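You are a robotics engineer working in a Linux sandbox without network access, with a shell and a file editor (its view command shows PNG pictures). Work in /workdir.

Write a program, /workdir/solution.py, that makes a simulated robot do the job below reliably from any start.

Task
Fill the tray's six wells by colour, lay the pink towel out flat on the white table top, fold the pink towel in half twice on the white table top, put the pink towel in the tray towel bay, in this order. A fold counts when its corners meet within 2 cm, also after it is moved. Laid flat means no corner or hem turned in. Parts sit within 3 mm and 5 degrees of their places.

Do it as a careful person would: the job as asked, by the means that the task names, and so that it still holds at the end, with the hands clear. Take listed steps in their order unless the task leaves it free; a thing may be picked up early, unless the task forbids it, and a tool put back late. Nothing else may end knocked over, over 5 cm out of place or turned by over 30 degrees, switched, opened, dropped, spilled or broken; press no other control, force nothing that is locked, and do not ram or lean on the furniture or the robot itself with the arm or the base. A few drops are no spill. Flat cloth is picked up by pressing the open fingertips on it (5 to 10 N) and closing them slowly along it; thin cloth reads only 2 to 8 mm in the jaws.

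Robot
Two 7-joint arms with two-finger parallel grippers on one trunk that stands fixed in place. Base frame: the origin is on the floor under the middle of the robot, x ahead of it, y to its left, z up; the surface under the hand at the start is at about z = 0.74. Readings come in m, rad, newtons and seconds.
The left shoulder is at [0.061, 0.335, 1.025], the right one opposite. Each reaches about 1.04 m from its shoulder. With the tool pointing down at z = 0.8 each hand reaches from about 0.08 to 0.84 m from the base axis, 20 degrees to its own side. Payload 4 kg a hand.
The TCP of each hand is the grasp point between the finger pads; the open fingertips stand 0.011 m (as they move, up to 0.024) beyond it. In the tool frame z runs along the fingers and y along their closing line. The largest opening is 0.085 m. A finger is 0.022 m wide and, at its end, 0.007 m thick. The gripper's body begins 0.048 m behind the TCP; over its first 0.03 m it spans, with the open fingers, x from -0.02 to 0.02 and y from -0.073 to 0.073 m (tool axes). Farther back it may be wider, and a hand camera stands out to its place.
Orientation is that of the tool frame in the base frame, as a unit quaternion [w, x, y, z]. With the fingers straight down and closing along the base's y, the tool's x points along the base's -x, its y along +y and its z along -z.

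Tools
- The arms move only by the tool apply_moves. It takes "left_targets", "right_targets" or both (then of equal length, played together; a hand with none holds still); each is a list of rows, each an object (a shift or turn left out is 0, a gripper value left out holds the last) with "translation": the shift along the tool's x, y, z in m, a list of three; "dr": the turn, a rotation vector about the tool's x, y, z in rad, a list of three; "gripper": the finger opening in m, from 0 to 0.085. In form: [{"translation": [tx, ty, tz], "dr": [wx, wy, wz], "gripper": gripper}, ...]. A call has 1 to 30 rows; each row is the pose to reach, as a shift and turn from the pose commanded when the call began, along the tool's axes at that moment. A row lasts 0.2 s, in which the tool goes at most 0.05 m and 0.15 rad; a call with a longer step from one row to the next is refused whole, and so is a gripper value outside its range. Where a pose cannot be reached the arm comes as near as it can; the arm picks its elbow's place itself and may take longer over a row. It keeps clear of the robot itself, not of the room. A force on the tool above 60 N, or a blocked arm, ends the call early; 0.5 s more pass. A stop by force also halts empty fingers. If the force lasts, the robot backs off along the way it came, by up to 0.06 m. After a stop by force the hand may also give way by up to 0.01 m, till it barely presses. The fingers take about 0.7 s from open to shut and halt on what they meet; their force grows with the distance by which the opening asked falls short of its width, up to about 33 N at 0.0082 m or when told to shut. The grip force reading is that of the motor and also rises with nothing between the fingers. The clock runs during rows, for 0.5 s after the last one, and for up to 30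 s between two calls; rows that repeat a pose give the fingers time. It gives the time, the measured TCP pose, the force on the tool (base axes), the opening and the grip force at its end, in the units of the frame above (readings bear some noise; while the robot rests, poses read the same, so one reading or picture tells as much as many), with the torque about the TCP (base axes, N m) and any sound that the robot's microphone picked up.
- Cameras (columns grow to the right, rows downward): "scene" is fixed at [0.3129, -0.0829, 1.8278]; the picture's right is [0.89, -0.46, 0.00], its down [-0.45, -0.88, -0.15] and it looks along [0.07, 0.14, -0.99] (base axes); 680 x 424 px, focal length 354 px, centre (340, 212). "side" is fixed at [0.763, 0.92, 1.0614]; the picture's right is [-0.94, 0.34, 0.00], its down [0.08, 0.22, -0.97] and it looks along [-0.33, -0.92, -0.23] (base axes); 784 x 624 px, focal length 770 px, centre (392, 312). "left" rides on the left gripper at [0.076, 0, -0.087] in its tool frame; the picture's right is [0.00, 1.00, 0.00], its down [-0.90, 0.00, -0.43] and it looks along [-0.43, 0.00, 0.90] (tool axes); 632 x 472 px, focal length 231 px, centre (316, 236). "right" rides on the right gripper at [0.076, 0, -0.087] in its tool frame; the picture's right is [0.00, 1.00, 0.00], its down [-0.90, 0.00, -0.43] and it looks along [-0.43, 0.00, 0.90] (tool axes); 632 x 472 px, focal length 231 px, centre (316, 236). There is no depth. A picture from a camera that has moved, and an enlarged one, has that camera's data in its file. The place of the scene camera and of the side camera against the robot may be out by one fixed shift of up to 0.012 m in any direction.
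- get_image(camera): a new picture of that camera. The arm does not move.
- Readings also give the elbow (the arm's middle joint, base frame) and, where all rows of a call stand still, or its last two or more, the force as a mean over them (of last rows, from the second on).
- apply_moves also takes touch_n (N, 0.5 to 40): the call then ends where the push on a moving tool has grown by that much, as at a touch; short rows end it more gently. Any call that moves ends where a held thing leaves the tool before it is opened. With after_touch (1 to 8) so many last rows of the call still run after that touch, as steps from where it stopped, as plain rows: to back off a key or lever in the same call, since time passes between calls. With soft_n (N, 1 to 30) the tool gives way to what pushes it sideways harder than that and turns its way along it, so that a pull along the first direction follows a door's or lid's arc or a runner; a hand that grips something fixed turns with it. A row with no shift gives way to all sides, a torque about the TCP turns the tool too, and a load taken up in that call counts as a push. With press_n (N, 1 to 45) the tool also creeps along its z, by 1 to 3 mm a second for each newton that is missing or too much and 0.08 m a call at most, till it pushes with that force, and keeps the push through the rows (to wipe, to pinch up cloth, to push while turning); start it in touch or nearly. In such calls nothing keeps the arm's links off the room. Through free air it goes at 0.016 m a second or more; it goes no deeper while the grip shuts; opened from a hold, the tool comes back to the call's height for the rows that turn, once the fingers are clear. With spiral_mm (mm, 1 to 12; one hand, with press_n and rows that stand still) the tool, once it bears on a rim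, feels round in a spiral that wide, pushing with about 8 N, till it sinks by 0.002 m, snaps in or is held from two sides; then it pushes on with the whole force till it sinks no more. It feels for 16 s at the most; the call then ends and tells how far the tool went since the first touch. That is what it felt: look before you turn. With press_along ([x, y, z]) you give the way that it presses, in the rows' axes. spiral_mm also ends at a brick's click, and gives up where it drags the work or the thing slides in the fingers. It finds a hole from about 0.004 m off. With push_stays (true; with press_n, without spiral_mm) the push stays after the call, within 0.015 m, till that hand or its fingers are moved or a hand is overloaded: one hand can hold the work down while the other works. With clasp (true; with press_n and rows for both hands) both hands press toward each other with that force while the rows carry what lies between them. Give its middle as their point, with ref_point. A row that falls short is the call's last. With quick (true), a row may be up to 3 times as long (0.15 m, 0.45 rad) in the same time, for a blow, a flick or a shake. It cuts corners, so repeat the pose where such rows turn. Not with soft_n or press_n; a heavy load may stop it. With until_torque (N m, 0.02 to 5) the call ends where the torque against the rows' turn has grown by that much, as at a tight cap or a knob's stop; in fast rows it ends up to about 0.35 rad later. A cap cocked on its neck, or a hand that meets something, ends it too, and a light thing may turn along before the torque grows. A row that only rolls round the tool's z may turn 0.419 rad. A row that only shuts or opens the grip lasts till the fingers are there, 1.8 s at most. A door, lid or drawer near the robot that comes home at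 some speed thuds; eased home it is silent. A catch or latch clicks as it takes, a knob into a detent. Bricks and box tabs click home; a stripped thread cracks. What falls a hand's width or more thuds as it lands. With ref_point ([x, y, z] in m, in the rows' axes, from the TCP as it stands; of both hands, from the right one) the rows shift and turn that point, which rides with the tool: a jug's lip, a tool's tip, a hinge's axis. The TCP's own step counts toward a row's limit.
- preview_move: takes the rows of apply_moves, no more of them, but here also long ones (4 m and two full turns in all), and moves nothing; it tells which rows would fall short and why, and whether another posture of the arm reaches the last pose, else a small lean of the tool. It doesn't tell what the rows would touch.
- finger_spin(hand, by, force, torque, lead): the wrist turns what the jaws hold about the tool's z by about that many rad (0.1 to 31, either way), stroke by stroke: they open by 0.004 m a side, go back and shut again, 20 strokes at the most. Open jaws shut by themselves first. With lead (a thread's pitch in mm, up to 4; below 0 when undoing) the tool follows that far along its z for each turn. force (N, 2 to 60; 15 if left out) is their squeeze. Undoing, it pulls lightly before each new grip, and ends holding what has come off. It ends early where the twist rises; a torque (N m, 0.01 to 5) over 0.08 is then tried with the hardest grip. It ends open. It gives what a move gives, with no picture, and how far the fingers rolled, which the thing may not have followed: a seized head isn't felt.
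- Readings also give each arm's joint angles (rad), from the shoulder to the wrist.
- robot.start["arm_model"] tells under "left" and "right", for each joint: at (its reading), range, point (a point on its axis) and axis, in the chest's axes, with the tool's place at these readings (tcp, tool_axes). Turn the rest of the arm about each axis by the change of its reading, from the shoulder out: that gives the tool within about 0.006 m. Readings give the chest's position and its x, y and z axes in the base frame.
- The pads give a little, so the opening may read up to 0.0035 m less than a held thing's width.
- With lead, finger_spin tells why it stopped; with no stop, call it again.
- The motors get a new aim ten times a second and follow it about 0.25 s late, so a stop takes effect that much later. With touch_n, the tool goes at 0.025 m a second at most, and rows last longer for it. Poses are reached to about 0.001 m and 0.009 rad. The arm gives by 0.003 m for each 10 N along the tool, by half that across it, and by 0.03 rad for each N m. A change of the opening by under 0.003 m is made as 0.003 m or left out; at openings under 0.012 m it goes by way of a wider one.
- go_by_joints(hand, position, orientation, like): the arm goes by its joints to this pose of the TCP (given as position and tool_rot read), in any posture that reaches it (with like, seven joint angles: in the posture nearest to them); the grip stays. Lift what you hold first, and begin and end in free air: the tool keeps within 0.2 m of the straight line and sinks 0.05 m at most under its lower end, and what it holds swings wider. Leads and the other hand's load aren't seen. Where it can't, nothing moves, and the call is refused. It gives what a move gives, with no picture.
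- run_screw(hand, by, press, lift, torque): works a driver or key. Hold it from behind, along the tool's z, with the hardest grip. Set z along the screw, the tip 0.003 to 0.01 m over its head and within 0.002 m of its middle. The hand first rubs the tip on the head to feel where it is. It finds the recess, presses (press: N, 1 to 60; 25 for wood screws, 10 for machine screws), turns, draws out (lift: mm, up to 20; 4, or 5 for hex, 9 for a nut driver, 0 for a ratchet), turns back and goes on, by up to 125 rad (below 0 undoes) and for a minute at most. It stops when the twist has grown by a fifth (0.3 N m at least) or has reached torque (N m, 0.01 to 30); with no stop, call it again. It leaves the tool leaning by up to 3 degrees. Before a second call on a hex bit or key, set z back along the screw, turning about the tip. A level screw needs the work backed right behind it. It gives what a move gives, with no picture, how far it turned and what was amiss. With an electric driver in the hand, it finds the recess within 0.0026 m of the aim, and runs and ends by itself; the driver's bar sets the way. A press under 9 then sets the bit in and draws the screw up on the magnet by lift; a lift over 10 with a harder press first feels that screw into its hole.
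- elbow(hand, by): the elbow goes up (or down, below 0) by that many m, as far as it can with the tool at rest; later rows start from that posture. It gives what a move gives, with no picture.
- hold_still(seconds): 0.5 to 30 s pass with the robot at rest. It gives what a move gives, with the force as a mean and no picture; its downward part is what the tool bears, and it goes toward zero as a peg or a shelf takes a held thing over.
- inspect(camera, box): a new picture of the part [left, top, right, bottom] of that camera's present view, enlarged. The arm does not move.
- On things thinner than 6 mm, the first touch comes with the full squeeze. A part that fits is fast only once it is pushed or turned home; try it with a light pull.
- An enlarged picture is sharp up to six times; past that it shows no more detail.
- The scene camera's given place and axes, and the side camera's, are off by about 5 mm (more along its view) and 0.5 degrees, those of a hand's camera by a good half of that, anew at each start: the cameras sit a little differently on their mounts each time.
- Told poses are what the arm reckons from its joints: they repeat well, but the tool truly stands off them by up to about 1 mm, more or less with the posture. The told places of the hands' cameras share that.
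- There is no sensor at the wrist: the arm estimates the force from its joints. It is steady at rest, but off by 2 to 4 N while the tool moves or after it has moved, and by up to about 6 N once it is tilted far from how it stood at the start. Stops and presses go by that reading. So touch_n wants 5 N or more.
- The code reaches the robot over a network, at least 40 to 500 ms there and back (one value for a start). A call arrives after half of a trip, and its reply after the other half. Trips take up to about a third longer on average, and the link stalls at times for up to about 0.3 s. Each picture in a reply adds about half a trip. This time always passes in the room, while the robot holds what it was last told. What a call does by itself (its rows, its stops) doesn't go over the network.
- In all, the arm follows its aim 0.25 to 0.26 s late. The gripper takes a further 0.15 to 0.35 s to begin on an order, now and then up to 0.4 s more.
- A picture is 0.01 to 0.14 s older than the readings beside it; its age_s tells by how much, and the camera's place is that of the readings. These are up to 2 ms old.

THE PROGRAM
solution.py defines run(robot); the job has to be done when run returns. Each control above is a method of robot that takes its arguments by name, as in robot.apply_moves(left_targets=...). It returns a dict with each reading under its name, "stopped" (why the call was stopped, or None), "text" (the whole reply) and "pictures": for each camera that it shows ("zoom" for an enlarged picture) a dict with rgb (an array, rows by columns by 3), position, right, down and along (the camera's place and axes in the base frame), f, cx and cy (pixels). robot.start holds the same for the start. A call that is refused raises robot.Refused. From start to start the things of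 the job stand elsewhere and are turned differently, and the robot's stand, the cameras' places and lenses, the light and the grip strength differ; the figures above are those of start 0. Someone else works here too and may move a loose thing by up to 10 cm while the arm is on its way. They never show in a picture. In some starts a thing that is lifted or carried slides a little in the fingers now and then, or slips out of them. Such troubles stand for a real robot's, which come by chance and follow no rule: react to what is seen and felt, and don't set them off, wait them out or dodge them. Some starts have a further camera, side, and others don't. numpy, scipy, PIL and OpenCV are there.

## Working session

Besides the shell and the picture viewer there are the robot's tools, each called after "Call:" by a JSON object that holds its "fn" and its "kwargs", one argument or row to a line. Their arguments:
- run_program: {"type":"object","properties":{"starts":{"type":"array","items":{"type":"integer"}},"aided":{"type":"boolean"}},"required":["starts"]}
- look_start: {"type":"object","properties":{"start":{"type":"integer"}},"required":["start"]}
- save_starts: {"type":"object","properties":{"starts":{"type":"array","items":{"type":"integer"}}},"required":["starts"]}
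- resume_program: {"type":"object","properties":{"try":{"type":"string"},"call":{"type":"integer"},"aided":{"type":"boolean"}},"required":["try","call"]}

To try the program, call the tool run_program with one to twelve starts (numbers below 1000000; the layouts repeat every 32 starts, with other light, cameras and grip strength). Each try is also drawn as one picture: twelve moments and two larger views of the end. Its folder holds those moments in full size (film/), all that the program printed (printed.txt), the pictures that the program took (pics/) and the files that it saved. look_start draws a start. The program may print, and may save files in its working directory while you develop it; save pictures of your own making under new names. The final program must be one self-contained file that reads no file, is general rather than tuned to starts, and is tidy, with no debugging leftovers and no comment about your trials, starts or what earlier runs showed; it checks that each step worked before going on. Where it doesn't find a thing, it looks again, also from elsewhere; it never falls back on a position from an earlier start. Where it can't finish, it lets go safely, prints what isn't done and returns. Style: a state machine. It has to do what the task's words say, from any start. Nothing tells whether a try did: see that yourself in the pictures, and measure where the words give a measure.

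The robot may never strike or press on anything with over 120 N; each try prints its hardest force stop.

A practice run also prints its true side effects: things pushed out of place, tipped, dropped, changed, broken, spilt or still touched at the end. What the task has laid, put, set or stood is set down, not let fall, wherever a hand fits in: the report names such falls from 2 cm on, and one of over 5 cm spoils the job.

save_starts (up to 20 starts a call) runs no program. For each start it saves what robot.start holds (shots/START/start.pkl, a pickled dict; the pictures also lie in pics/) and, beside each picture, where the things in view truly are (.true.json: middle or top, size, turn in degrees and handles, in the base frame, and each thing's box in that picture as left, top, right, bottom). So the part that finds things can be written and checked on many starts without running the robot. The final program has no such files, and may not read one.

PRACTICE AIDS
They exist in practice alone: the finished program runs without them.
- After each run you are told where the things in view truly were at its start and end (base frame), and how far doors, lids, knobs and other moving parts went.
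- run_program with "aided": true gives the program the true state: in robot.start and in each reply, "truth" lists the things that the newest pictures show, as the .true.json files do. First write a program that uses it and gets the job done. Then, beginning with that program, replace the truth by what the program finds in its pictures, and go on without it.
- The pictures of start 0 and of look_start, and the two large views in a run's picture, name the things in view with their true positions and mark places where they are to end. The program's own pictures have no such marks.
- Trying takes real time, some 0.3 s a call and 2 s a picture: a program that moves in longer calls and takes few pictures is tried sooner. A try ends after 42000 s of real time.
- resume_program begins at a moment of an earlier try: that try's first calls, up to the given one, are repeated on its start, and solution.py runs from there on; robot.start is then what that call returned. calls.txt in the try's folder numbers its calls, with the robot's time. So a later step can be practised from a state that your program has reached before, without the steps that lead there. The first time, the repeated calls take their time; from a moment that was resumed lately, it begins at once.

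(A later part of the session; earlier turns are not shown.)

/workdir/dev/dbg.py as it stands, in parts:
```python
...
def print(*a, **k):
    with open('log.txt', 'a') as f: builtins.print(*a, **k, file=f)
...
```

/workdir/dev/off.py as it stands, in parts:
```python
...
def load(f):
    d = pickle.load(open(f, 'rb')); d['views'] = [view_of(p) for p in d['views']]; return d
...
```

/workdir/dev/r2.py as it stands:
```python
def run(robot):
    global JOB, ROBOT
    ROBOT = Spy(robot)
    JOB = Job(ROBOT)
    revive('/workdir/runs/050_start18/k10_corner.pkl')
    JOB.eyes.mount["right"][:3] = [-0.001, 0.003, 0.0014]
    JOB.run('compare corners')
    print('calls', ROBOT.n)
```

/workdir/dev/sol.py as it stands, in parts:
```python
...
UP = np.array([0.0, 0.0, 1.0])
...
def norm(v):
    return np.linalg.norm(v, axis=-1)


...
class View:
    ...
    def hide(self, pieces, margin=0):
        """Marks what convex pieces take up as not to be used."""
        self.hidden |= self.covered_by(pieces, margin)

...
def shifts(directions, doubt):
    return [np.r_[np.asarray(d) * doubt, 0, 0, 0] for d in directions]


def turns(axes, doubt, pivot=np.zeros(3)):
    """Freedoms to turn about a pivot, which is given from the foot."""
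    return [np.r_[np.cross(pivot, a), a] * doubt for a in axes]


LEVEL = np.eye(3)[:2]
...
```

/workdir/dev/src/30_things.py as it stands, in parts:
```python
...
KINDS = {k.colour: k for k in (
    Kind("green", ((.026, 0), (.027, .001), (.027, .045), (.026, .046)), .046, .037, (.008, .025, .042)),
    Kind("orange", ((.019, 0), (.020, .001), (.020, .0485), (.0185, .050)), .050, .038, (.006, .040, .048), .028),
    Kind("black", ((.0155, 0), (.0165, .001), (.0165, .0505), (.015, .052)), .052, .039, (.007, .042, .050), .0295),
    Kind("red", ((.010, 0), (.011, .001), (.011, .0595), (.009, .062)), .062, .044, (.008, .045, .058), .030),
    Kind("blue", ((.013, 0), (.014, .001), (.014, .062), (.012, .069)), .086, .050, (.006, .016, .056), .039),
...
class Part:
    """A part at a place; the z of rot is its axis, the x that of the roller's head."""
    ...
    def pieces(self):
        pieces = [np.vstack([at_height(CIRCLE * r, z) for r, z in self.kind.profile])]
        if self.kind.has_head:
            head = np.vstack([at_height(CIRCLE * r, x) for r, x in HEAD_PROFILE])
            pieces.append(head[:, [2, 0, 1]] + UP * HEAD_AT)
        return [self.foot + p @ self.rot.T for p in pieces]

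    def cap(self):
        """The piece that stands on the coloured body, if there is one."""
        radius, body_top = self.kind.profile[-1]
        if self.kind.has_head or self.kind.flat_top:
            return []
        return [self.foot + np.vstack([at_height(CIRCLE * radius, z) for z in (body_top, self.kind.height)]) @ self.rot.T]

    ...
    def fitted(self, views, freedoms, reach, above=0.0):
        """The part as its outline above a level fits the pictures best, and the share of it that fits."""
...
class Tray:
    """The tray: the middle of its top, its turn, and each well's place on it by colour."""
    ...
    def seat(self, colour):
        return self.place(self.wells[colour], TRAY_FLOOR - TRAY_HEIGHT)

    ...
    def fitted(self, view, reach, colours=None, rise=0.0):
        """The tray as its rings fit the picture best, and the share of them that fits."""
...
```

```bash
cd /workdir/dev; cat src/70_fold.py; cat dbg.py r1.py e46.py e50.py build.py
```

```text
# ------------------------------------------------------------------ folding and stowing the towel

CREASE_X = 0.45         # where the first fold's crease is set down
# In the second fold the inner layer goes round a smaller bend than the outer one and ends up
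# further out. The first fold is laid askew, so that each end of the towel takes half of that.
FAN = 0.017
SKEW = 0.0085
PAIR_LIMIT = 0.0145     # for the two corners of an end, as they will lie after the second fold
CORNER_LIMIT = 0.018    # for any two corners of the packet
LAYINGS = 4             # of the upper layer, in one first fold

TOP_INSET, TOP_SIDE_INSET = 0.004, 0.016                            # the pinch on the upper layer
PEEL = ((0.10, 0.115), (0.15, 0.12), (0.18, 0.10))
LAY = ((0.15, 0.122), (0.11, 0.118), (0.075, 0.098), (0.047, 0.064), (0.031, 0.024))
END_INSET, END_OPENING, END_LANDING = 0.039, 0.046, 0.058           # the pinch on two layers
STACK_INSET, STACK_OPENING, STACK_FORCE = 0.040, 0.060, 9.0         # the pinch on four layers
END_FORCE = 7.5
STROKE = ((0.13, 0.10), (0.13, 0.034), (0.10, 0.028), (0.053, 0.027), (0.028, 0.030), (0.012, 0.09))
STROKE_LANES = ((0.038, 0.11), (0.13, 0.075, 0.02))
STOW = ((0.075, 0.192), (0.075, 0.13), (0.048, 0.096), (0.0, 0.066), (-0.03, 0.044), (-0.016, 0.026), (0.008, 0.018))
SIDE_INSET = 0.050
END_APEX = (0.100, 0.108)                                           # along the strip and above the table
ONE_LAYER, TWO_LAYERS, FOUR_LAYERS = 0.0049, 0.0075, 0.0125         # bounds of the jaws' readings


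def arc(start, end, apex, shares):
    """Places on half an ellipse from one place up and over to another."""
    shares = np.asarray(shares)[:, None]
    return start + (end - start) * (1 - np.cos(shares * math.pi)) / 2 + UP * apex * np.sin(shares * math.pi)


class Folder:
    """The states that fold the towel and put it in the bay. The first fold makes a strip that
    runs along to_left and is open towards to_far."""

    def __init__(self, cloth):
        self.cloth, self.arms, self.eyes = cloth, cloth.arms, cloth.eyes
        self.table_z = cloth.table_z
        self.to_left = self.to_far = None
        self.under = self.over = None   # the corners of the strip's layers, by side
        self.inset = None               # of the pinch on the upper layer, by side
        self.layings = 0
        self.strokes = []
        self.stack = None               # the packet's corners: the lower two, the top one, and others that show

    def take_bearings(self, corners):
        self.to_left = unit(corners[1] - corners[0] + corners[2] - corners[3])
        self.to_far = -left_of(self.to_left)

    def first_fold(self, place):
        """Both hands lift the towel by its middle line and draw it down onto the table, crease first."""
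        cloth, arms = self.cloth, self.arms
        corners = cloth.latest.oblong()[0]
        self.take_bearings(corners)
        ident(corners)
        spots = {"left": corners[1:3].mean(0) - 0.04 * self.to_left, "right": corners[::3].mean(0) + 0.04 * self.to_left}
        yaws = {h: nearest_turn(closing_yaw(self.to_far), arms.middle_yaw(h, spots[h]), math.pi) for h in HANDS}
        cloth.pinch({h: arms.leant_into_reach(h, tips_at(spots[h], self.table_z + LAYER, yaws[h], opening=PINCH_OPENING))
                     for h in HANDS})
        half = norm(spots["left"] - spots["right"]) / 2

        def over(back, up, lean=0.5):
            return {h: tips_at((CREASE_X + back, place[1] + side * half), self.table_z + up,
                               yaws[h] - angle_of(self.to_far), lean * FORWARD) for h, side in SIDES.items()}
        lift = [{h: tips_at(spots[h], self.table_z + up, yaws[h]) for h in HANDS} for up in (0.10, 0.18)]
        arms.go(cloth.within_reach(together([*lift, *turning(lift[-1], over(0.17, 0.18), 4)])), rest=4)
        cloth.check_hold(HANDS)
        arms.go(cloth.within_reach(together(
            [over(*at) for at in ((0.16, 0.14), (0.09, 0.10), (0.06, 0.085), (0.02, 0.05), (0.0, 0.028))])), speed=0.12)
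        arms.go({h: arms.aim[h].but(grip=0.026, by=UP * 0.004) for h in HANDS})
        arms.go(cloth.within_reach(together([self.withdrawn(HANDS, 0.03), over(-0.03, 0.14, 0.3)])))
        cloth.towel_at = np.array([CREASE_X + 0.07, place[1]])
        return "check first fold"

    def withdrawn(self, hands, distance):
        return {h: self.arms.aim[h].but(by=-distance * self.arms.aim[h].rot[:, 2]) for h in hands}

    def check_first(self):
        """Sees that the towel is a strip."""
        cloth = self.cloth
        relief = cloth.relief()
        corners, bulge, dent = relief.oblong()
        sides = norm(np.roll(corners, -1, 0) - corners)
        note('strip?', sides * 1000, bulge * 1000, dent * 1000, [relief.share_above(k * LAYER) for k in (1.5, 3, 4, 5)])
        if np.abs(sides - TOWEL_SIDE / np.array([1, 2, 1, 2])).max() > 0.04 or max(bulge, dent) > 0.025:
            raise Setback("the first fold has gone wrong")
        self.take_bearings(corners)
        self.under, self.over = None, {"left": corners[1], "right": corners[0]}
        self.inset, self.layings = dict.fromkeys(HANDS, TOP_INSET), 0
        if not self.eyes.mount["right"].any():
            self.set_right_camera(corners[1])
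        return "compare corners"

    def set_right_camera(self, corner):
        """Both cameras look at the left corner from the same place; the right one is set to agree with the left."""
        cloth, seen = self.cloth, {}
        for hand, other in (HANDS, HANDS[::-1]):
            cloth.fly({other: cloth.aside(other)})
            cloth.fly({hand: self.at_corner("left", corner, 0.045, 0.082, hand=hand).but(grip=PINCH_OPENING)})
            seen[hand] = self.corners_near("left", corner, 2, hand=hand)[0]
        error = at_height(seen["right"] - seen["left"], 0.0)
        note('right camera', error * 1000)
        if norm(error) < 0.01:
            self.eyes.mount["right"][:3] -= error @ self.eyes.whole["right"].told_axes

    def outward(self, end):
        """The ways that the two hems face at the open corner of an end."""
        return np.array([SIDES[end] * self.to_left, self.to_far])

    def at_corner(self, end, corner, inset, up, opening=0.005, hand=None):
        """The pose with the fingertips inside an open corner and the camera outside it."""
        hand, outward = hand or end, self.outward(end)
        yaw = nearest_turn(angle_of(-outward[0]), self.arms.middle_yaw(hand, corner))
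        return self.arms.leant_into_reach(hand, tips_at(
            corner - [TOP_SIDE_INSET, inset] @ outward, self.table_z + up, yaw, opening=opening))

    def watching(self, end, corner):
        return self.at_corner(end, corner, 0.045, 0.082)

    def corners_near(self, end, guess, layers, reach=0.03, hand=None):
        """The corners that show near a place, that of the uppermost layer first."""
        hand, z = hand or end, self.table_z + layers * LAYER
        view = self.eyes.close_up(self.eyes.look(hand), hand, at_height(guess + np.outer([-reach - 0.02, reach], [1, 1]), z))
        found = layer_corners(view, guess, self.outward(end), z, reach)
        found = hook(end, view, guess, self.outward(end), layers, reach, found)
        if not found:
            raise Setback("a corner of the towel is not where it should be")
        return found

    def pair_offsets(self):
        """From the lower layer's corner to the upper one's at each end, as they will lie after the second fold."""
        left, right = (self.outward(h) @ (self.over[h] - self.under[h]) for h in HANDS)
        return left + [FAN, 0.0], right

    def mark_top_hem(self, right, left, layers):
        """Tells the spreader by which hem, from a corner to the left, it can undo the folds."""
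        inset = [CORNER_INSET, HEM_INSET]
        self.cloth.top_hem = (Spot(right - inset @ self.outward("right"), -self.to_far, True, layers * LAYER),
                              Spot(left - inset @ self.outward("left"), -self.to_far, layers == 2, layers * LAYER))

    def compare_corners(self):
        self.cloth.fly({h: self.watching(h, self.over[h]).but(grip=PINCH_OPENING) for h in HANDS})
        self.over = {h: self.corners_near(h, self.over[h], 2)[0] for h in HANDS}
        if self.under:
            note('pairs', np.array(self.pair_offsets()) * 1000)
            if norm(self.pair_offsets()).max() < PAIR_LIMIT and norm(self.over["left"] - self.under["left"]) < CORNER_LIMIT:
                return "second fold"
        if self.layings >= LAYINGS:
            self.mark_top_hem(self.over["right"], self.over["left"], 2)
            raise Setback("the first fold's corners do not meet")
        return "match corners"

    def match_corners(self):
        """Both hands lift the upper layer's corners, see the lower ones, and lay them on these."""
        cloth, arms = self.cloth, self.arms
        self.layings += 1
        self.under = None
        cloth.nip({h: self.at_corner(h, self.over[h], self.inset[h], 2 * LAYER, PINCH_OPENING) for h in HANDS})
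        tell('pinched1')
        amiss = {h: (arms.width(h) < EMPTY_JAWS) - (arms.width(h) > ONE_LAYER) for h in HANDS}
        if any(amiss.values()):
            self.inset = {h: self.inset[h] + 0.004 * amiss[h] for h in HANDS}
            cloth.let_go(HANDS, 0.05)
            return "compare corners"
        arms.go({h: [self.at_corner(h, self.over[h], self.inset[h] + 0.005, 0.04), self.watching(h, self.over[h])]
                 for h in HANDS}, speed=0.15, rest=1)
        cloth.check_hold(HANDS)
        under = {h: self.corners_near(h, self.over[h] + 0.005 * self.to_far, 1)[0] for h in HANDS}
        span = norm(self.over["left"] - self.over["right"])
        self.to_left = unit(under["left"] - under["right"])
        self.to_far = -left_of(self.to_left)
        middle = (under["left"] + under["right"]) / 2 - SKEW * self.to_left
        along = unit(TOWEL_SIDE * self.to_left + 2 * SKEW * self.to_far)
        goals = {h: middle + side * span / 2 * along for h, side in SIDES.items()}
        arms.go({h: [self.at_corner(h, goals[h], *at) for at in PEEL] for h in HANDS}, speed=0.15)
        arms.go({h: [self.at_corner(h, goals[h], *at) for at in LAY] for h in HANDS}, speed=0.1)
        cloth.check_hold(HANDS)
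        note('laying', goals)
        tell('held1')
        arms.go({h: arms.aim[h].but(grip=0.05) for h in HANDS})
        arms.go(cloth.within_reach(together([self.withdrawn(HANDS, 0.05)])))
        self.under, self.over = under, goals
        return "compare corners"

    def along_strip(self, xyz, lean=0.0):
        """The pose of the right hand with its fingertips at a place and its jaws closing along the strip."""
        yaw = nearest_turn(closing_yaw(self.to_left), self.arms.middle_yaw("right", self.over["left"]), math.pi)
        return self.arms.leant_into_reach("right", tips_at(xyz, xyz[2], yaw, lean * self.to_left))

    def second_fold(self):
        """The right hand turns the left end over onto the right end."""
        cloth, arms, tips = self.cloth, self.arms, self.along_strip
        left, right = ((self.under[h] + self.over[h]) / 2 for h in HANDS)
        to_left = self.to_left = unit(left - right)
        to_far = self.to_far = -left_of(to_left)
        low = at_height(left - END_INSET * to_left - SIDE_INSET * to_far, self.table_z + 2 * LAYER)
        top = at_height(low[:2] - END_APEX[0] * to_left, self.table_z + END_APEX[1])
        cloth.fly({"left": cloth.aside("left"), "right": tips(top).but(grip=END_OPENING)})
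        patch = cloth.cover_round("right", right, PATCH)[0]
        cloth.nip({"right": arms.leant_into_reach("right", tips_at(low, low[2], tips(low).yaw, opening=END_OPENING))},
                  END_OPENING, END_FORCE)
        tell('pinched2')
        if arms.width("right") < TWO_LAYERS:
            cloth.let_go(["right"], END_OPENING)
            self.under, self.over = None, {h: xy + 0.01 * to_left for h, xy in self.over.items()}
            return "compare corners"
        rise = arc(low, at_height(2 * top - low, low[2]), top[2] - low[2], np.arange(1, 7) / 12)
        arms.go({"right": [tips(xyz) for xyz in rise]}, speed=0.2, rest=1)
        cloth.check_hold(["right"])
        moved = 0.02 * to_left + cloth.displacement("right", patch, right + 0.02 * to_left, 0.03)
        self.stack = np.array([self.under["right"], self.over["right"]]) + moved
        tell('top2')
        end = at_height(right + moved - SIDE_INSET * to_far + END_LANDING * to_left, self.table_z + 0.035)
        fall = arc(at_height(2 * top - end, end[2]), end, top[2] - end[2], np.arange(7, 13) / 12)
        arms.go({"right": [tips(xyz, 0.96 * min(1.0, k / 5)) for k, xyz in enumerate(fall, 1)]}, speed=0.2)
        cloth.check_hold(["right"])
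        tell('held2')
        arms.go({"right": arms.aim["right"].but(by=UP * 0.004, grip=0.030)})
        arms.go({"right": [self.withdrawn(["right"], 0.05)["right"], tips(at_height(end[:2] - 0.05 * to_left, self.table_z + 0.12))]})
        tell('open2')
        cloth.towel_at = right + moved + 0.075 * (to_left - to_far)
        self.strokes = list(STROKE_LANES)
        return "stroke"

    def stroke(self):
        """The closed fingertips push the end, which the pinch has left turned back, over into its place."""
        for lane in self.strokes.pop(0):
            path = [self.along_strip(at_height(self.stack.mean(0) + along * self.to_left - lane * self.to_far, self.table_z + up))
                    for along, up in STROKE]
            self.cloth.fly({"right": path[0].but(grip=0.0)}, height=0.12)
            self.arms.go({"right": path[1:]}, speed=0.09)
            tell('end2')
        return "check second fold"

    def is_packet(self, relief, floor=0.0):
        """Whether the towel is a square of half its side with nothing turned back on top."""
        outline, bulge, dent = relief.oblong()
        sides = norm(np.roll(outline, -1, 0) - outline)
        note('packet?', sides * 1000, bulge * 1000, dent * 1000, np.array([relief.share_above(floor + k * LAYER) for k in (3, 5, 6, 7)]))
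        return np.abs(sides - 0.161).max() < 0.02 and max(bulge, dent) < 0.018 and relief.share_above(floor + 7 * LAYER) < 0.025

    def packet_corners(self, guess, floor=0.0):
        """The corners that show at the packet's open end: the top layer's, and those that stand out under it."""
        hand = min(HANDS, key=lambda h: norm(guess - self.arms.shoulder[h][:2]) - 0.3 * (h == "right"))
        other = HANDS[hand == "left"]
        self.cloth.fly({other: self.cloth.aside(other)})
        self.cloth.fly({hand: self.at_corner("right", guess, 0.045, 0.082 + floor, hand=hand).but(grip=PINCH_OPENING)})
        return np.array(self.corners_near("right", guess, 3 + floor / LAYER, 0.035, hand))

    def corners_meet(self):
        gap = norm(self.stack[:, None] - self.stack).max()
        note('packet corners', ((self.stack - self.stack[:2].mean(0)) @ self.outward("right").T * 1000).round().tolist(), 'EST', gap * 1000)
        return hook2(gap) < CORNER_LIMIT

    def check_second(self):
        """Sees that the towel is a square packet and that its four corners meet. The lower two are
        known from before they were covered."""
        if not self.is_packet(self.cloth.relief()):
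            if self.strokes:
                return "stroke"
            raise Setback("the second fold has gone wrong")
        self.stack = np.vstack([self.stack[:2], self.packet_corners(self.stack[:2].mean(0))])
        if not self.corners_meet():
            self.mark_top_hem(self.stack[2], self.stack[2] + 0.14 * self.to_left, 4)
            raise Setback("the second fold's corners do not meet")
        return "stow"

    def stow(self, tray):
        """One hand takes all four layers next to the corners and draws the packet down into the bay."""
        cloth, arms = self.cloth, self.arms
        corner = self.stack[[0, 1, 2, -1]].mean(0)
        start = corner + STACK_INSET * self.to_left - SIDE_INSET * self.to_far
        body = corner + TOWEL_SIDE / 4 * (self.to_left - self.to_far) - start
        turn = nearest_turn(angle_of(tray.rot[:2, 1]) - angle_of(self.to_left), 0)
        rot = turn_about(UP * turn)[:2, :2]
        along, across = rot @ self.to_left, rot @ self.to_far
        end = tray.place([0.0, BAY_SHIFT + 0.007])[:2] - rot @ body
        hand = min(HANDS, key=lambda h: max(norm(xy - arms.shoulder[h][:2]) for xy in (start, end + 0.05 * along)))
        other = HANDS[hand == "left"]
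        yaw = nearest_turn(closing_yaw(self.to_left), arms.middle_yaw(hand, (start + end) / 2), math.pi)
        cloth.fly({other: cloth.aside(other)})
        cloth.nip({hand: arms.leant_into_reach(hand, tips_at(start, self.table_z + 4 * LAYER, yaw, opening=STACK_OPENING))},
                  STACK_OPENING, STACK_FORCE)
        tell('pinched3')
        if arms.width(hand) < FOUR_LAYERS:
            cloth.let_go([hand], STACK_OPENING)
            return "check second fold"
        lift = [tips_at(start + d * unit(body), self.table_z + z, yaw) for d, z in ((0.03, 0.083), (0.073, 0.198))]
        lay = [tips_at(end + d * along - 0.6 * max(d, 0) * across, self.table_z + TRAY_FLOOR + z, yaw + turn) for d, z in STOW]
        arms.go(cloth.within_reach({hand: lift + [lift[-1].towards(lay[0], k / 4) for k in range(1, 5)]}), speed=0.18, rest=2)
        cloth.check_hold([hand])
        tell('carried')
        arms.go(cloth.within_reach({hand: lay[1:]}), speed=0.1)
        tell('held3')
        arms.go({hand: arms.aim[hand].but(grip=STACK_OPENING + 0.01)}, press_n=7)
        arms.go(cloth.within_reach({hand: [arms.aim[hand].but(by=UP * 0.08)]}))
        tell('stowed')
        self.stack = end + (self.stack - start) @ rot.T
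        self.to_left, self.to_far = along, across
        cloth.towel_at = end + rot @ body
        return "check bay"

    def check_bay(self, tray):
        """Sees that the packet lies inside the bay, and that its corners still meet."""
        relief = self.cloth.relief()
        note('in bay', (np.abs(tray.local(relief.outline) - [0.0, BAY_SHIFT]).max(0)) * 1000, (tray.local(relief.middle) - [0.0, BAY_SHIFT]) * 1000)
        if not self.is_packet(relief, TRAY_FLOOR) or not tray.in_bay(relief.outline, 0.006).all():
            raise Setback("the towel does not lie neatly in the bay")
        seen = self.packet_corners(relief.oblong()[0][0] - 0.005 * (self.to_far - self.to_left), TRAY_FLOOR)
        moved = seen[[0, -1]].mean(0) - self.stack[[2, -1]].mean(0)
        self.stack = np.vstack([self.stack[:2] + moved, seen])
        if not self.corners_meet():
            raise Setback("the towel's corners no longer meet")
        return "done"
np.set_printoptions(precision=4, suppress=True, linewidth=200)
ROBOT = None
import builtins
def print(*a, **k):
    with open('log.txt', 'a') as f: builtins.print(*a, **k, file=f)
def note(*a):
    print(f"[{JOB.arms.reading['time']:6.1f}]", *[round(float(x), 4) if isinstance(x, (float, np.floating)) else x for x in a])
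class Spy:
    def __init__(self, robot):
        self._r = robot; self.start = robot.start; self.Refused = robot.Refused; self.truth = {}; self.n = 0; self.aided = 'truth' in robot.start
        self._see(robot.start)
    def _see(self, r):
        for t in r.get('truth', []) or []: self.truth[t['name']] = t
    def __getattr__(self, name):
        def call(**k):
            r = getattr(self._r, name)(**k); self.n += 1; self._see(r)
            snd = [l for l in r['text'].split('\n') if 'sound' in l.lower() or 'heard' in l.lower()]
            if snd: print('   SOUND', self.n, snd)
            if r.get('stopped') and 'as much as was asked' not in r['stopped']: print('   STOP', self.n, r['stopped'])
            if 'out of reach' in r['text']: print('   REACH', self.n, [l for l in r['text'].split('\n') if 'out of reach' in l])
            return r
        return call
def terr(part):
    t = [v for k, v in ROBOT.truth.items() if k.startswith(part.kind.colour)]
    if not t: return ''
    t = t[0]
    return 'err ' + str(((part.at(part.kind.height / 2) - t['centre']) * 1000).round(1)) + (' TILT %s' % t['tilt'] if t['tilt'] else '')
import pickle, time
NK = 0
def plain(o):
    if isinstance(o, View): return dict(rgb=np.clip(o.raw, 0, 255).astype(np.uint8), f=o.f, cx=o.centre[0], cy=o.centre[1], position=o.place, right=o.axes[:, 0], down=o.axes[:, 1], along=o.axes[:, 2], white=o.white, hidden=np.packbits(o.hidden > 0))
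    if isinstance(o, Tray): return dict(top=o.top, rot=o.rot, wells=o.wells)
    if isinstance(o, list): return [plain(x) for x in o]
    return o
_vinit = View.__init__
def _vi(self, picture, *a, **k):
    _vinit(self, picture, *a, **k); self.raw = picture['rgb']
View.__init__ = _vi
def stash(tag, **things):
    global NK
    NK += 1
    if ROBOT.aided: ROBOT.get_image(camera='scene')
    things = {k: plain(v) for k, v in things.items()}
    things.update(truth=dict(ROBOT.truth), call=ROBOT.n, ids=dict(IDS), mount=JOB.eyes.mount, tray_=plain(JOB.wells.tray), place=JOB.spreader.place, folder={k: v for k, v in vars(JOB.folder).items() if k not in ('cloth', 'arms', 'eyes')})
    pickle.dump(things, open(f'k{NK:02d}_{tag}.pkl', 'wb'))
    t = ROBOT.truth.get('pink towel')
    print('   KEEP', NK, tag, 'call', ROBOT.n, t and t['lies_open'])
def keep(relief, low, high):
    stash('relief', views=relief.views, low=low, high=high)
def peek(tag):
    if 'side' in ROBOT.start['pictures']: ROBOT.get_image(camera='side')
def tell(tag):
    if ROBOT.aided:
        ROBOT.get_image(camera='scene')
        r = JOB.arms.reading
        print('   TELL', tag, ROBOT.n, ' '.join(f'{k} {v[0]*1000:.0f} {v[1]*1000:.0f} {v[2]*1000-740:.0f}' for k, v in TC().items()), '|', *[f"{r[h + '_position'][0]*1000:.0f} {r[h + '_position'][1]*1000:.0f} w{r[h + '_grip_width']*1000:.1f}" for h in HANDS])
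USE_TRUTH = False
IDS = {}
def ident(corners):
    if ROBOT.aided:
        c = np.array(ROBOT.truth['pink towel']['own_corners'])
        IDS.update(zip(('Tr', 'Tl', 'Bl', 'Br'), norm(c[None, :, :2] - corners[:, None]).argmin(1).tolist()))
def TC():
    return {k: np.array(ROBOT.truth['pink towel']['own_corners'][i]) for k, i in IDS.items()}
def hook2(gap): return gap
def hook(hand, view, guess, outward, layers, reach, found):
    stash('corner', views=[view], hand=hand, guess=guess, outward=outward, layers=layers, reach=reach, found=found)
    if not ROBOT.aided: return found
    true = TC()['Bl' if layers >= 3 else 'BT'[layers - 1] + hand[0]]
    print('   HOOK', hand, layers, 'true-guess', (outward @ (true[:2] - guess) * 1000).round(1), 'z', true[2], 'found-true', [(outward @ (f - true[:2]) * 1000).round(1) for f in found])
    if not found or norm(found[0] - true[:2]) > 0.007: print('   VISION MISS')
    return found
def revive(path):
    d = pickle.load(open(path, 'rb'))
    JOB.eyes.mount.update(d['mount']); JOB.wells.tray = Tray(**d['tray_']); JOB.spreader.place = d['place']; JOB.spreader.tray = JOB.wells.tray
    IDS.update(d.get('ids', {}))
    JOB.wells.seated = {c: np.eye(3) for c in KINDS}
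    for h in HANDS: JOB.arms.opening[h] = JOB.arms.width(h)
    for k, v in d.get('folder', {}).items(): setattr(JOB.folder, k, v)
    if 'low' in d:
        views = []
        for p in d['views']:
            v = View(p, p['white']); v.hidden = np.unpackbits(p['hidden'])[:v.height * v.width].reshape(v.height, v.width) * np.uint8(255); views.append(v)
        JOB.cloth.latest = Relief(views, d['low'], d['high'], 0.74); JOB.cloth.towel_at = JOB.cloth.latest.middle
def run(robot):
    global JOB, ROBOT
    ROBOT = Spy(robot)
    JOB = Job(ROBOT)
    JOB.run()
    print('calls', ROBOT.n)
def hook2(gap):
    if JOB.arms.reading['time'] > LIMIT: return gap if gap < 0.03 else 0.0
    return 1.0 if JOB.wells.tray.in_bay(JOB.folder.stack[0]) else 0.0
def params():
    global END_LANDING, END_APEX, END_OPENING, END_FORCE, STACK_INSET, STACK_OPENING, STACK_FORCE, FOUR_LAYERS
    END_OPENING, END_FORCE = [(0.046, 7.5), (0.058, 9.0)][RNG.integers(2)]; d = (END_OPENING - 0.046) / 2
    END_LANDING = RNG.choice([0.060, 0.066]) + d; END_APEX = (0.1, RNG.choice([0.088, 0.098]) - d)
    STACK_INSET, STACK_OPENING, STACK_FORCE = [(0.04, 0.06, 9.0), (0.047, 0.07, 9.0), (0.042, 0.066, 10.0)][RNG.integers(3)]; FOUR_LAYERS = 0.005
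    note('PARAMS', END_OPENING, END_LANDING, END_APEX[1], STACK_OPENING)
LIMIT = 1300
def run(robot, state='prepare', path=None):
    global JOB, ROBOT, RNG
    ROBOT = Spy(robot)
    RNG = np.random.default_rng(int(robot.start['left_position'][0] * 1e5))
    JOB = Job(ROBOT)
    if path: revive(path)
    look, second = JOB.states['look at towel'], JOB.states['second fold']
    JOB.states['look at towel'] = (lambda: look[0]() if JOB.arms.reading['time'] < LIMIT else 'done',) + look[1:]
    JOB.states['second fold'] = (lambda: params() or second[0](),) + second[1:]
    JOB.run(state)
    print('calls', ROBOT.n)
def run(robot):
    global JOB, ROBOT
    ROBOT = Spy(robot); JOB = Job(ROBOT); w, arms, eyes = JOB.wells, JOB.arms, JOB.eyes
    rng = np.random.default_rng(int(robot.start['left_position'][0] * 1e5))
    carry = JOB.states['carry']; dropped = {}
    def drop():
        c = w.target
        if rng.random() < 0.3 and c != 'purple' or w.held is None: return carry[0]()
        part, well = w.carried(arms.pose('left')), w.tray.well(c)
        beyond = well[:2] + (1.7 * part.kind.radius + 0.003) * heading(w.set_at.yaw)
        goal = w.upright_at(at_height(beyond, 0.74 + w.headroom(part.foot, well)))
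        up = arms.aim['left'].but(z=goal.xyz[2])
        arms.go({'left': arms.leant_into_reach('left', up)})
        k0 = rng.integers(0, 6)
        path = [arms.leant_into_reach('left', up.towards(goal, k / 6)).but(grip=part.kind.grip_width + 0.015 if k > k0 else None) for k in range(1, 7)]
        arms.move({'left': path}, rest=5)
        views = list(w.lookouts())
        t = [v for k, v in ROBOT.truth.items() if k.startswith(c)][0]; m = np.array(t['centre'])
        near = []
        try:
            for pose in eyes.facing(m[:2], 0.29, 0.4 * heading(np.radians([0, 120, 240]))):
                w.travel(pose); near.append(eyes.close_up(eyes.look('left'), 'left', m + 0.06 * np.vstack([np.eye(3), -np.eye(3)]), margin=0))
        except Setback as e: print(e)
        note('DROPPED', c, k0, t)
        stash('fallen', views=views + near, colour=c, seated=dict(w.seated), loose={k: (p.foot, p.rot) for k, p in w.loose.items()}, dropped=dict(dropped))
        dropped[c] = 1; w.held = None
        return 'choose' if w.loose else 'done'
    once = {}
    def first(): 
        if w.target in once: return carry[0]()
        once[w.target] = 1; return drop()
    JOB.states['carry'] = (first,) + carry[1:]
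    survey = JOB.states['survey']
    JOB.states['survey'] = (lambda: 'done' if dropped else survey[0](),) + survey[1:]
    JOB.states['check wells'] = (lambda: 'done', 'done', 3)
    JOB.run()
import glob,sys
src=''.join(open(f).read() for f in sorted(glob.glob('/workdir/dev/src/*.py')))
open('/workdir/dev/sol.py','w').write(src)
if len(sys.argv)>1:
    open('/workdir/solution.py','w').write(src+''.join('\n\n'+open('/workdir/dev/'+a).read() for a in sys.argv[1:] if a!='final'))
```

```bash
cd /workdir/dev; cat t20.py; ls ../runs | tail -20; ls ../runs/*/k01_wells.pkl | wc -l; cat res.sh; sed -n 85,97p src/60_spread.py
```

```text
from off import *
import time
def hide(d):
    tray=Tray(**d['tray_']); c=d['colour']
    for v in d['views']:
        v.hide([tray.ring(c,0.002)])
    return tray
def show(v,part,label,size=220):
    im=np.ascontiguousarray(v.raw[...,::-1]).copy()
    for p in part.pieces()+part.cap(): cv2.polylines(im,[cv2.convexHull(v.project(p).astype(np.int32))],True,(0,255,255),1)
    cv2.circle(im,tuple(v.project(part.at(part.kind.height)).astype(int).tolist()),7,(255,255,0),2)
    c=v.project(part.at(part.kind.height/2)).astype(int); h=int(0.062*v.f/norm(v.place-part.foot)); c=np.clip(c,0,[632,472])
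    im=cv2.resize(cv2.copyMakeBorder(im,400,400,400,400,cv2.BORDER_CONSTANT)[400+c[1]-h:400+c[1]+h,400+c[0]-h:400+c[0]+h],(size,size),interpolation=cv2.INTER_AREA)
    cv2.putText(im,label,(4,14),0,.45,(0,255,0),1); return im
if __name__=='__main__':
  out={}; ims=[]
  for f in sorted(glob.glob(sys.argv[1]+'/k*_fallen.pkl')):
    d=load(f); c=d['colour']; t=[v for k,v in d['truth'].items() if k.startswith(c)][0]; kind=KINDS[c]; tray=hide(d); t0=time.time()
    place,sc=likely_place(d['views'][:4],kind,grid((0.12,-0.4),(1.0,0.62),0.004),0.74)
    views=d['views'][4:]; sol.note=lambda *a: N.append(a[1]); N=[]
    p=find_anyhow(views,kind,place,tray); name=f.split('start')[1][:-11]
    print(name.ljust(7),c.ljust(6),((place-t['centre'])*1000).round(),'%.2f'%sc,'share %.2f'%N[0],end=' ')
    if not p: print(); continue
    out[f]=(p.foot,p.rot); ims.append((c,show(views[0],p,name,180)))
    ev='' if p.tilt<1.1 or c=='purple' else '%.1f'%(label_height(views,p)*1000) if kind.label_at else (end_brightness(views,p,0),end_brightness(views,p,kind.height))
    print('err',((p.at(kind.height/2)-t['centre'])*1000).round(),'tilt %.0f/%d'%(math.degrees(p.tilt),t['tilt']),ev)
  pickle.dump(out,open('fits.pkl','wb')); ims=[i for _,i in sorted(ims,key=lambda x:x[0])]; sheet([ims[i:i+7] for i in range(0,len(ims),7)])
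069_start26
069_start27
069_start28
069_start29
069_start30
070_start27
071_start0
071_start13
071_start17
071_start21
071_start27
071_start3
071_start30
071_start9
072_start0
072_start17
072_start21
072_start27
072_start3
072_start9
31
# usage: res.sh run kNN state  -> builds a resume program, prints the call number
f=$(ls /workdir/runs/$1/$2_*.pkl)
cat > /workdir/dev/r2.py <<EOT
def run(robot):
    global JOB, ROBOT
    ROBOT = Spy(robot)
    JOB = Job(ROBOT)
    revive('$f')
    $4
    JOB.run('$3')
    print('calls', ROBOT.n)
EOT
cd /workdir/dev; python3 build.py dbg.py r2.py
        places = grid((0.12, -0.85), (1.1, 0.7), 0.005)
        patch = largest_patch(plan_map([view], "pink", places, self.table_z + 2 * LAYER) > 0.5)
        return (places[patch].min(0), places[patch].max(0)) if patch.sum() > 200 else None

    def find_towel(self):
        """Looks where the towel was last seen, then over the whole table. Returns a box round it."""
        known = [] if self.towel_at is None else [self.towel_at]
        for xy in known + [np.array(xy) for xy in ((0.62, 0.2), (0.5, -0.15), (0.45, 0.4))]:
            for _ in range(3):
                self.fly({"left": self.eyes.facing(xy, 0.44)[0], "right": self.aside("right")})
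                bounds = self.towel_bounds(self.eyes.look("left"))
                if bounds is None:
                    break
```

```bash
cd /workdir/dev; cat off.py; cat > t21.py <<'EOF'
from off import *
import time
def in_well(tray,seated,c): return Part(KINDS[c], tray.seat(c), seated.get(c,np.eye(3)))
for f in sorted(glob.glob(sys.argv[1]+'/k01_wells.pkl')):
    d=load(f); tray=Tray(**d['tray']); out=[]; t0=time.time()
    hid=[v.hidden.copy() for v in d['views']]
    parts={c:in_well(tray,d['seated'],c) for c in KINDS}
    for c,part in parts.items():
        for v,h in zip(d['views'],hid):
            v.hidden=h.copy()
            for o in parts.values():
                if o is not part and norm(o.foot-v.place)<norm(part.foot-v.place)+0.005: v.hide(o.pieces()+o.cap(),2)
        fr=shifts(LEVEL,0.001)+shifts([UP],0.003)+turns(LEVEL,0.03)+turns([UP],0.2*part.kind.has_head)
        p,share=part.fitted(d['views'],fr,0.004,above=tray.top[2]+0.004)
        out.append('%s %.2f %4.1f %4.1f %3.1f'%(c[:3],share,norm((p.foot-part.foot)[:2])*1000,(p.foot-part.foot)[2]*1000,math.degrees(p.tilt)))
    print(f.split('/')[2].ljust(12),' | '.join(out))
EOF
python3 build.py; python3 t21.py '../runs/*'
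```

```text
import pickle, glob, sys
import sol
from sol import *
sol.note = lambda *a: None
def view_of(p):
    v = View(p, p['white']); v.raw = p['rgb']; v.hidden = np.unpackbits(p['hidden'])[:v.height * v.width].reshape(v.height, v.width) * np.uint8(255); return v
def load(f):
    d = pickle.load(open(f, 'rb')); d['views'] = [view_of(p) for p in d['views']]; return d
def draw(d, r=None, size=420, label=''):
    r = r or Relief(d['views'], d['low'], d['high'], 0.74)
    places = grid(r.middle - 0.25, r.middle + 0.25, 0.5 / size)[:size, :size]
    v = d['views'][0]
    rgb = v.sample(v.rgb, v.project(at_height(places, 0.746)))[..., ::-1]
    rgb = np.clip(rgb * 190 / v.white[::-1], 0, 255).astype(np.uint8)
    col = cv2.applyColorMap(np.clip(r.value(r.height, places) / 0.045 * 255, 0, 255).astype(np.uint8), cv2.COLORMAP_TURBO)
    col[~r.value(r.covered, places)] = 255
    rgb, col = (np.ascontiguousarray(x[::-1, ::-1]) for x in (rgb, col))
    def px(xy): q = (r.middle + 0.25 - np.asarray(xy)[:2]) * size / 0.5; return int(q[1]), int(q[0])
    for p in r.outline[r.is_hem]: cv2.circle(rgb, px(p), 1, (255, 0, 0), -1)
    for c in r.corners: cv2.circle(rgb, px(c.xy), 7, (0, 255, 255), 2)
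    pairs = r.hem_pairs()
    if pairs: cv2.line(rgb, px(pairs[0][0].xy), px(pairs[0][1].xy), (0, 0, 0), 2)
    t = d['truth'].get('pink towel')
    if t:
        for k, c in enumerate(t['own_corners']):
            for im in (rgb, col): cv2.circle(im, px(c), 3, (0, 160, 0), -1)
        label += ' %d%%' % (100 * t['lies_open'])
    cv2.putText(rgb, label + (' FLAT' if r.lies_flat() else ''), (4, 14), 0, .5, (0, 0, 0), 1)
    return rgb, col
def sheet(rows, out='/workdir/dev/m1.png'):
    w = max(len(r) for r in rows); blank = np.full_like(rows[0][0], 255)
    cv2.imwrite(out, np.vstack([np.hstack(r + [blank] * (w - len(r))) for r in rows]))
if __name__ == '__main__':
    size = int(sys.argv[1]); both = sys.argv[2] == 'b'; rows = []
    for run in sys.argv[3:]:
        ims = [draw(load(f), size=size, label=run.split('start')[-1] + '/' + f.split('/')[-1][1:3]) for f in sorted(glob.glob(run + '/k*_relief.pkl'))[:9]]
        if ims:
            rows.append([i[0] for i in ims])
            if both: rows.append([i[1] for i in ims])
    sheet(rows)
033_start0   gre 0.90  0.2 -0.3 0.5 | ora 0.90  0.4 -1.2 0.2 | bla 0.86  0.3 -0.4 0.4 | red 0.71  0.1  0.3 0.4 | blu 0.63  0.5  0.1 0.4 | pur 0.57  0.5  0.2 0.4
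033_start1   gre 0.93  0.3  0.1 1.0 | ora 0.88  0.4 -1.1 0.7 | bla 0.81  0.1 -1.3 0.9 | red 0.66  0.5  0.5 0.2 | blu 0.62  0.4 -0.6 0.8 | pur 0.72  0.4  0.1 0.9
033_start10  gre 0.90  0.4  0.5 0.5 | ora 0.89  0.5 -0.5 0.9 | bla 0.94  0.2 -0.7 0.6 | red 0.65  0.4  0.6 0.7 | blu 0.62  0.1  0.2 0.6 | pur 0.61  0.5  0.4 0.2
033_start11  gre 0.81  0.5 -0.3 0.7 | ora 0.75  0.1 -1.1 0.3 | bla 0.88  0.1 -1.1 0.5 | red 0.69  0.2  2.1 0.8 | blu 0.52  0.1 -0.9 0.9 | pur 0.61  0.1 -0.7 0.4
033_start2   gre 0.79  0.5 -0.1 1.4 | ora 0.87  0.4 -0.4 1.1 | bla 0.86  0.0  0.7 1.1 | red 0.71  0.3  1.4 0.6 | blu 0.66  0.6 -0.9 0.4 | pur 0.65  0.4  0.5 0.8
033_start3   gre 0.99  0.2  0.3 0.7 | ora 0.93  0.3 -0.9 0.2 | bla 0.87  0.3 -0.6 0.5 | red 0.72  0.2  0.4 0.4 | blu 0.71  0.2 -0.0 0.4 | pur 0.67  0.7  0.1 0.9
033_start5   gre 0.83  0.4 -0.1 0.8 | ora 0.77  0.3 -1.5 1.2 | bla 0.72  0.5 -1.4 0.2 | red 0.65  0.4 -0.3 0.6 | blu 0.48  0.5  0.9 0.3 | pur 0.50  0.4  1.0 0.1
033_start6   gre 0.96  0.8 -0.1 1.0 | ora 0.88  0.6 -1.4 0.4 | bla 0.89  0.3 -0.9 0.4 | red 0.65  0.3  1.2 0.9 | blu 0.67  0.3 -0.5 0.6 | pur 0.69  0.2 -0.3 1.0
033_start7   gre 0.94  1.0  0.4 0.7 | ora 0.84  0.5 -0.6 0.5 | bla 0.87  0.1 -0.2 0.6 | red 0.68  0.2  1.7 0.2 | blu 0.45  0.3 -1.8 0.3 | pur 0.61  0.4 -0.3 0.4
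033_start8   gre 0.97  0.8  0.0 0.4 | ora 0.89  0.1 -1.0 0.1 | bla 0.83  0.5 -1.0 0.5 | red 0.70  0.4  0.4 0.4 | blu 0.57  0.6 -0.4 0.2 | pur 0.72  0.2  0.1 0.9
053_start0   gre 0.94  0.7 -0.1 0.9 | ora 0.87  0.1 -1.1 0.2 | bla 0.84  0.1 -0.3 0.0 | red 0.74  0.5  0.2 0.6 | blu 0.67  0.6 -0.1 0.1 | pur 0.56  0.6  0.4 0.8
053_start1   gre 0.92  0.4  0.2 0.8 | ora 0.79  0.2 -1.2 1.1 | bla 0.74  0.1 -0.6 1.0 | red 0.73  0.3 -0.2 1.2 | blu 0.71  0.9 -1.2 0.5 | pur 0.68  0.1 -0.0 1.0
053_start10  gre 0.93  0.6  0.0 0.5 | ora 0.90  0.6 -0.9 0.9 | bla 0.90  0.3 -1.1 0.2 | red 0.70  0.5  0.2 0.7 | blu 0.67  0.6  0.0 0.2 | pur 0.60  0.6  0.1 0.3
053_start11  gre 0.81  0.4  0.2 0.6 | ora 0.76  0.3 -0.7 0.5 | bla 0.79  0.2 -1.3 0.7 | red 0.69  0.4  2.0 0.1 | blu 0.48  0.1 -1.6 0.2 | pur 0.62  0.3  0.1 0.0
053_start12  gre 0.95  0.5  0.8 0.9 | ora 0.87  0.3 -0.2 0.7 | bla 0.84  0.4 -0.1 0.9 | red 0.66  0.3  0.9 0.3 | blu 0.60  0.4  0.9 0.3 | pur 0.59  0.1  0.6 0.6
053_start13  gre 0.93  0.7  0.9 0.8 | ora 0.91  0.5 -0.6 1.0 | bla 0.83  0.3  0.2 1.0 | red 0.77  0.4  0.7 0.5 | blu 0.63  0.4  1.3 1.1 | pur 0.57  0.4  0.9 0.6
053_start2   gre 0.83  0.4  0.0 0.6 | ora 0.87  0.2 -0.4 0.7 | bla 0.80  0.1  0.6 1.0 | red 0.65  0.0  1.2 0.6 | blu 0.66  0.8 -1.1 0.2 | pur 0.67  0.4  0.6 0.8
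053_start3   gre 0.99  0.7 -0.2 0.6 | ora 0.92  0.5 -1.1 0.6 | bla 0.86  0.5 -1.3 0.4 | red 0.69  0.9  0.0 0.3 | blu 0.69  0.2 -0.0 0.3 | pur 0.73  0.8 -0.2 0.8
053_start5   gre 0.98  0.3 -0.2 0.4 | ora 0.90  0.3 -1.3 0.5 | bla 0.85  0.3 -1.0 0.4 | red 0.69  0.3 -0.2 0.3 | blu 0.51  0.1 -0.6 0.3 | pur 0.50  0.3  0.2 0.8
053_start6   gre 0.98  0.8 -0.2 0.7 | ora 0.94  0.2 -1.2 0.3 | bla 0.89  0.5 -1.1 0.5 | red 0.74  0.2  0.5 0.2 | blu 0.64  0.4 -0.5 0.4 | pur 0.72  0.1  0.0 0.9
053_start7   gre 0.99  0.6  0.3 0.4 | ora 0.87  0.3 -0.6 0.4 | bla 0.89  0.4 -0.3 0.7 | red 0.76  0.2  1.2 0.6 | blu 0.52  0.2 -2.0 0.3 | pur 0.59  0.6  0.6 0.8
069_start19  gre 0.96  0.7 -0.2 1.6 | ora 0.88  0.1 -1.3 0.1 | bla 0.85  0.1 -1.0 0.5 | red 0.66  0.1  0.4 0.5 | blu 0.61  0.5 -0.9 0.2 | pur 0.56  0.2 -0.2 0.9
069_start20  gre 0.96  0.4 -0.2 0.7 | ora 0.92  0.4 -0.8 0.2 | bla 0.80  0.5 -1.0 0.6 | red 0.73  0.1  0.6 0.4 | blu 0.59  0.3 -1.8 0.5 | pur 0.63  0.3 -0.1 0.8
069_start22  gre 0.86  0.2  0.2 0.3 | ora 0.81  0.3 -0.9 0.6 | bla 0.76  0.5 -1.5 0.1 | red 0.69  0.4  2.0 1.0 | blu 0.52  0.5 -1.2 1.0 | pur 0.61  0.6 -0.3 0.4
069_start23  gre 0.97  0.9  0.1 1.0 | ora 0.89  0.4 -1.0 0.3 | bla 0.88  0.3 -1.0 0.4 | red 0.69  0.4  0.2 0.2 | blu 0.63  0.1 -0.2 0.4 | pur 0.58  0.2  0.3 0.8
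069_start24  gre 0.83  0.3 -0.2 0.6 | ora 0.78  0.2 -1.0 0.7 | bla 0.89  0.4 -0.9 0.4 | red 0.74  0.8  1.0 0.5 | blu 0.57  0.4 -1.0 0.4 | pur 0.60  0.1 -0.6 0.9
069_start25  gre 0.98  0.5  0.2 0.6 | ora 0.93  0.5 -0.8 0.3 | bla 0.89  0.4 -0.8 0.3 | red 0.76  0.7  1.0 0.5 | blu 0.64  0.7 -1.1 0.3 | pur 0.72  0.2 -0.0 0.9
069_start26  gre 0.97  0.5 -0.1 1.2 | ora 0.95  0.5 -1.0 1.1 | bla 0.92  0.2 -0.4 1.2 | red 0.76  0.2  0.5 0.3 | blu 0.63  0.1  0.2 0.6 | pur 0.61  0.6  0.1 0.8
069_start28  gre 0.92  0.6  0.1 0.5 | ora 0.88  0.5 -0.5 0.6 | bla 0.77  0.1 -0.5 0.4 | red 0.65  0.4  2.0 0.3 | blu 0.53  0.1 -0.1 0.5 | pur 0.54  0.3 -0.3 1.0
069_start29  gre 0.90  0.2  0.1 0.3 | ora 0.87  0.5 -1.3 0.4 | bla 0.88  0.2 -1.1 0.7 | red 0.78  0.2  0.7 0.4 | blu 0.67  0.2 -0.2 0.3 | pur 0.77  0.8 -0.2 0.9
069_start30  gre 0.99  0.8  0.1 1.6 | ora 0.86  0.2 -0.3 0.2 | bla 0.86  0.2 -0.7 0.5 | red 0.71  0.3  0.2 0.7 | blu 0.61  0.3 -0.7 0.4 | pur 0.07  0.3 -0.0 0.5
```

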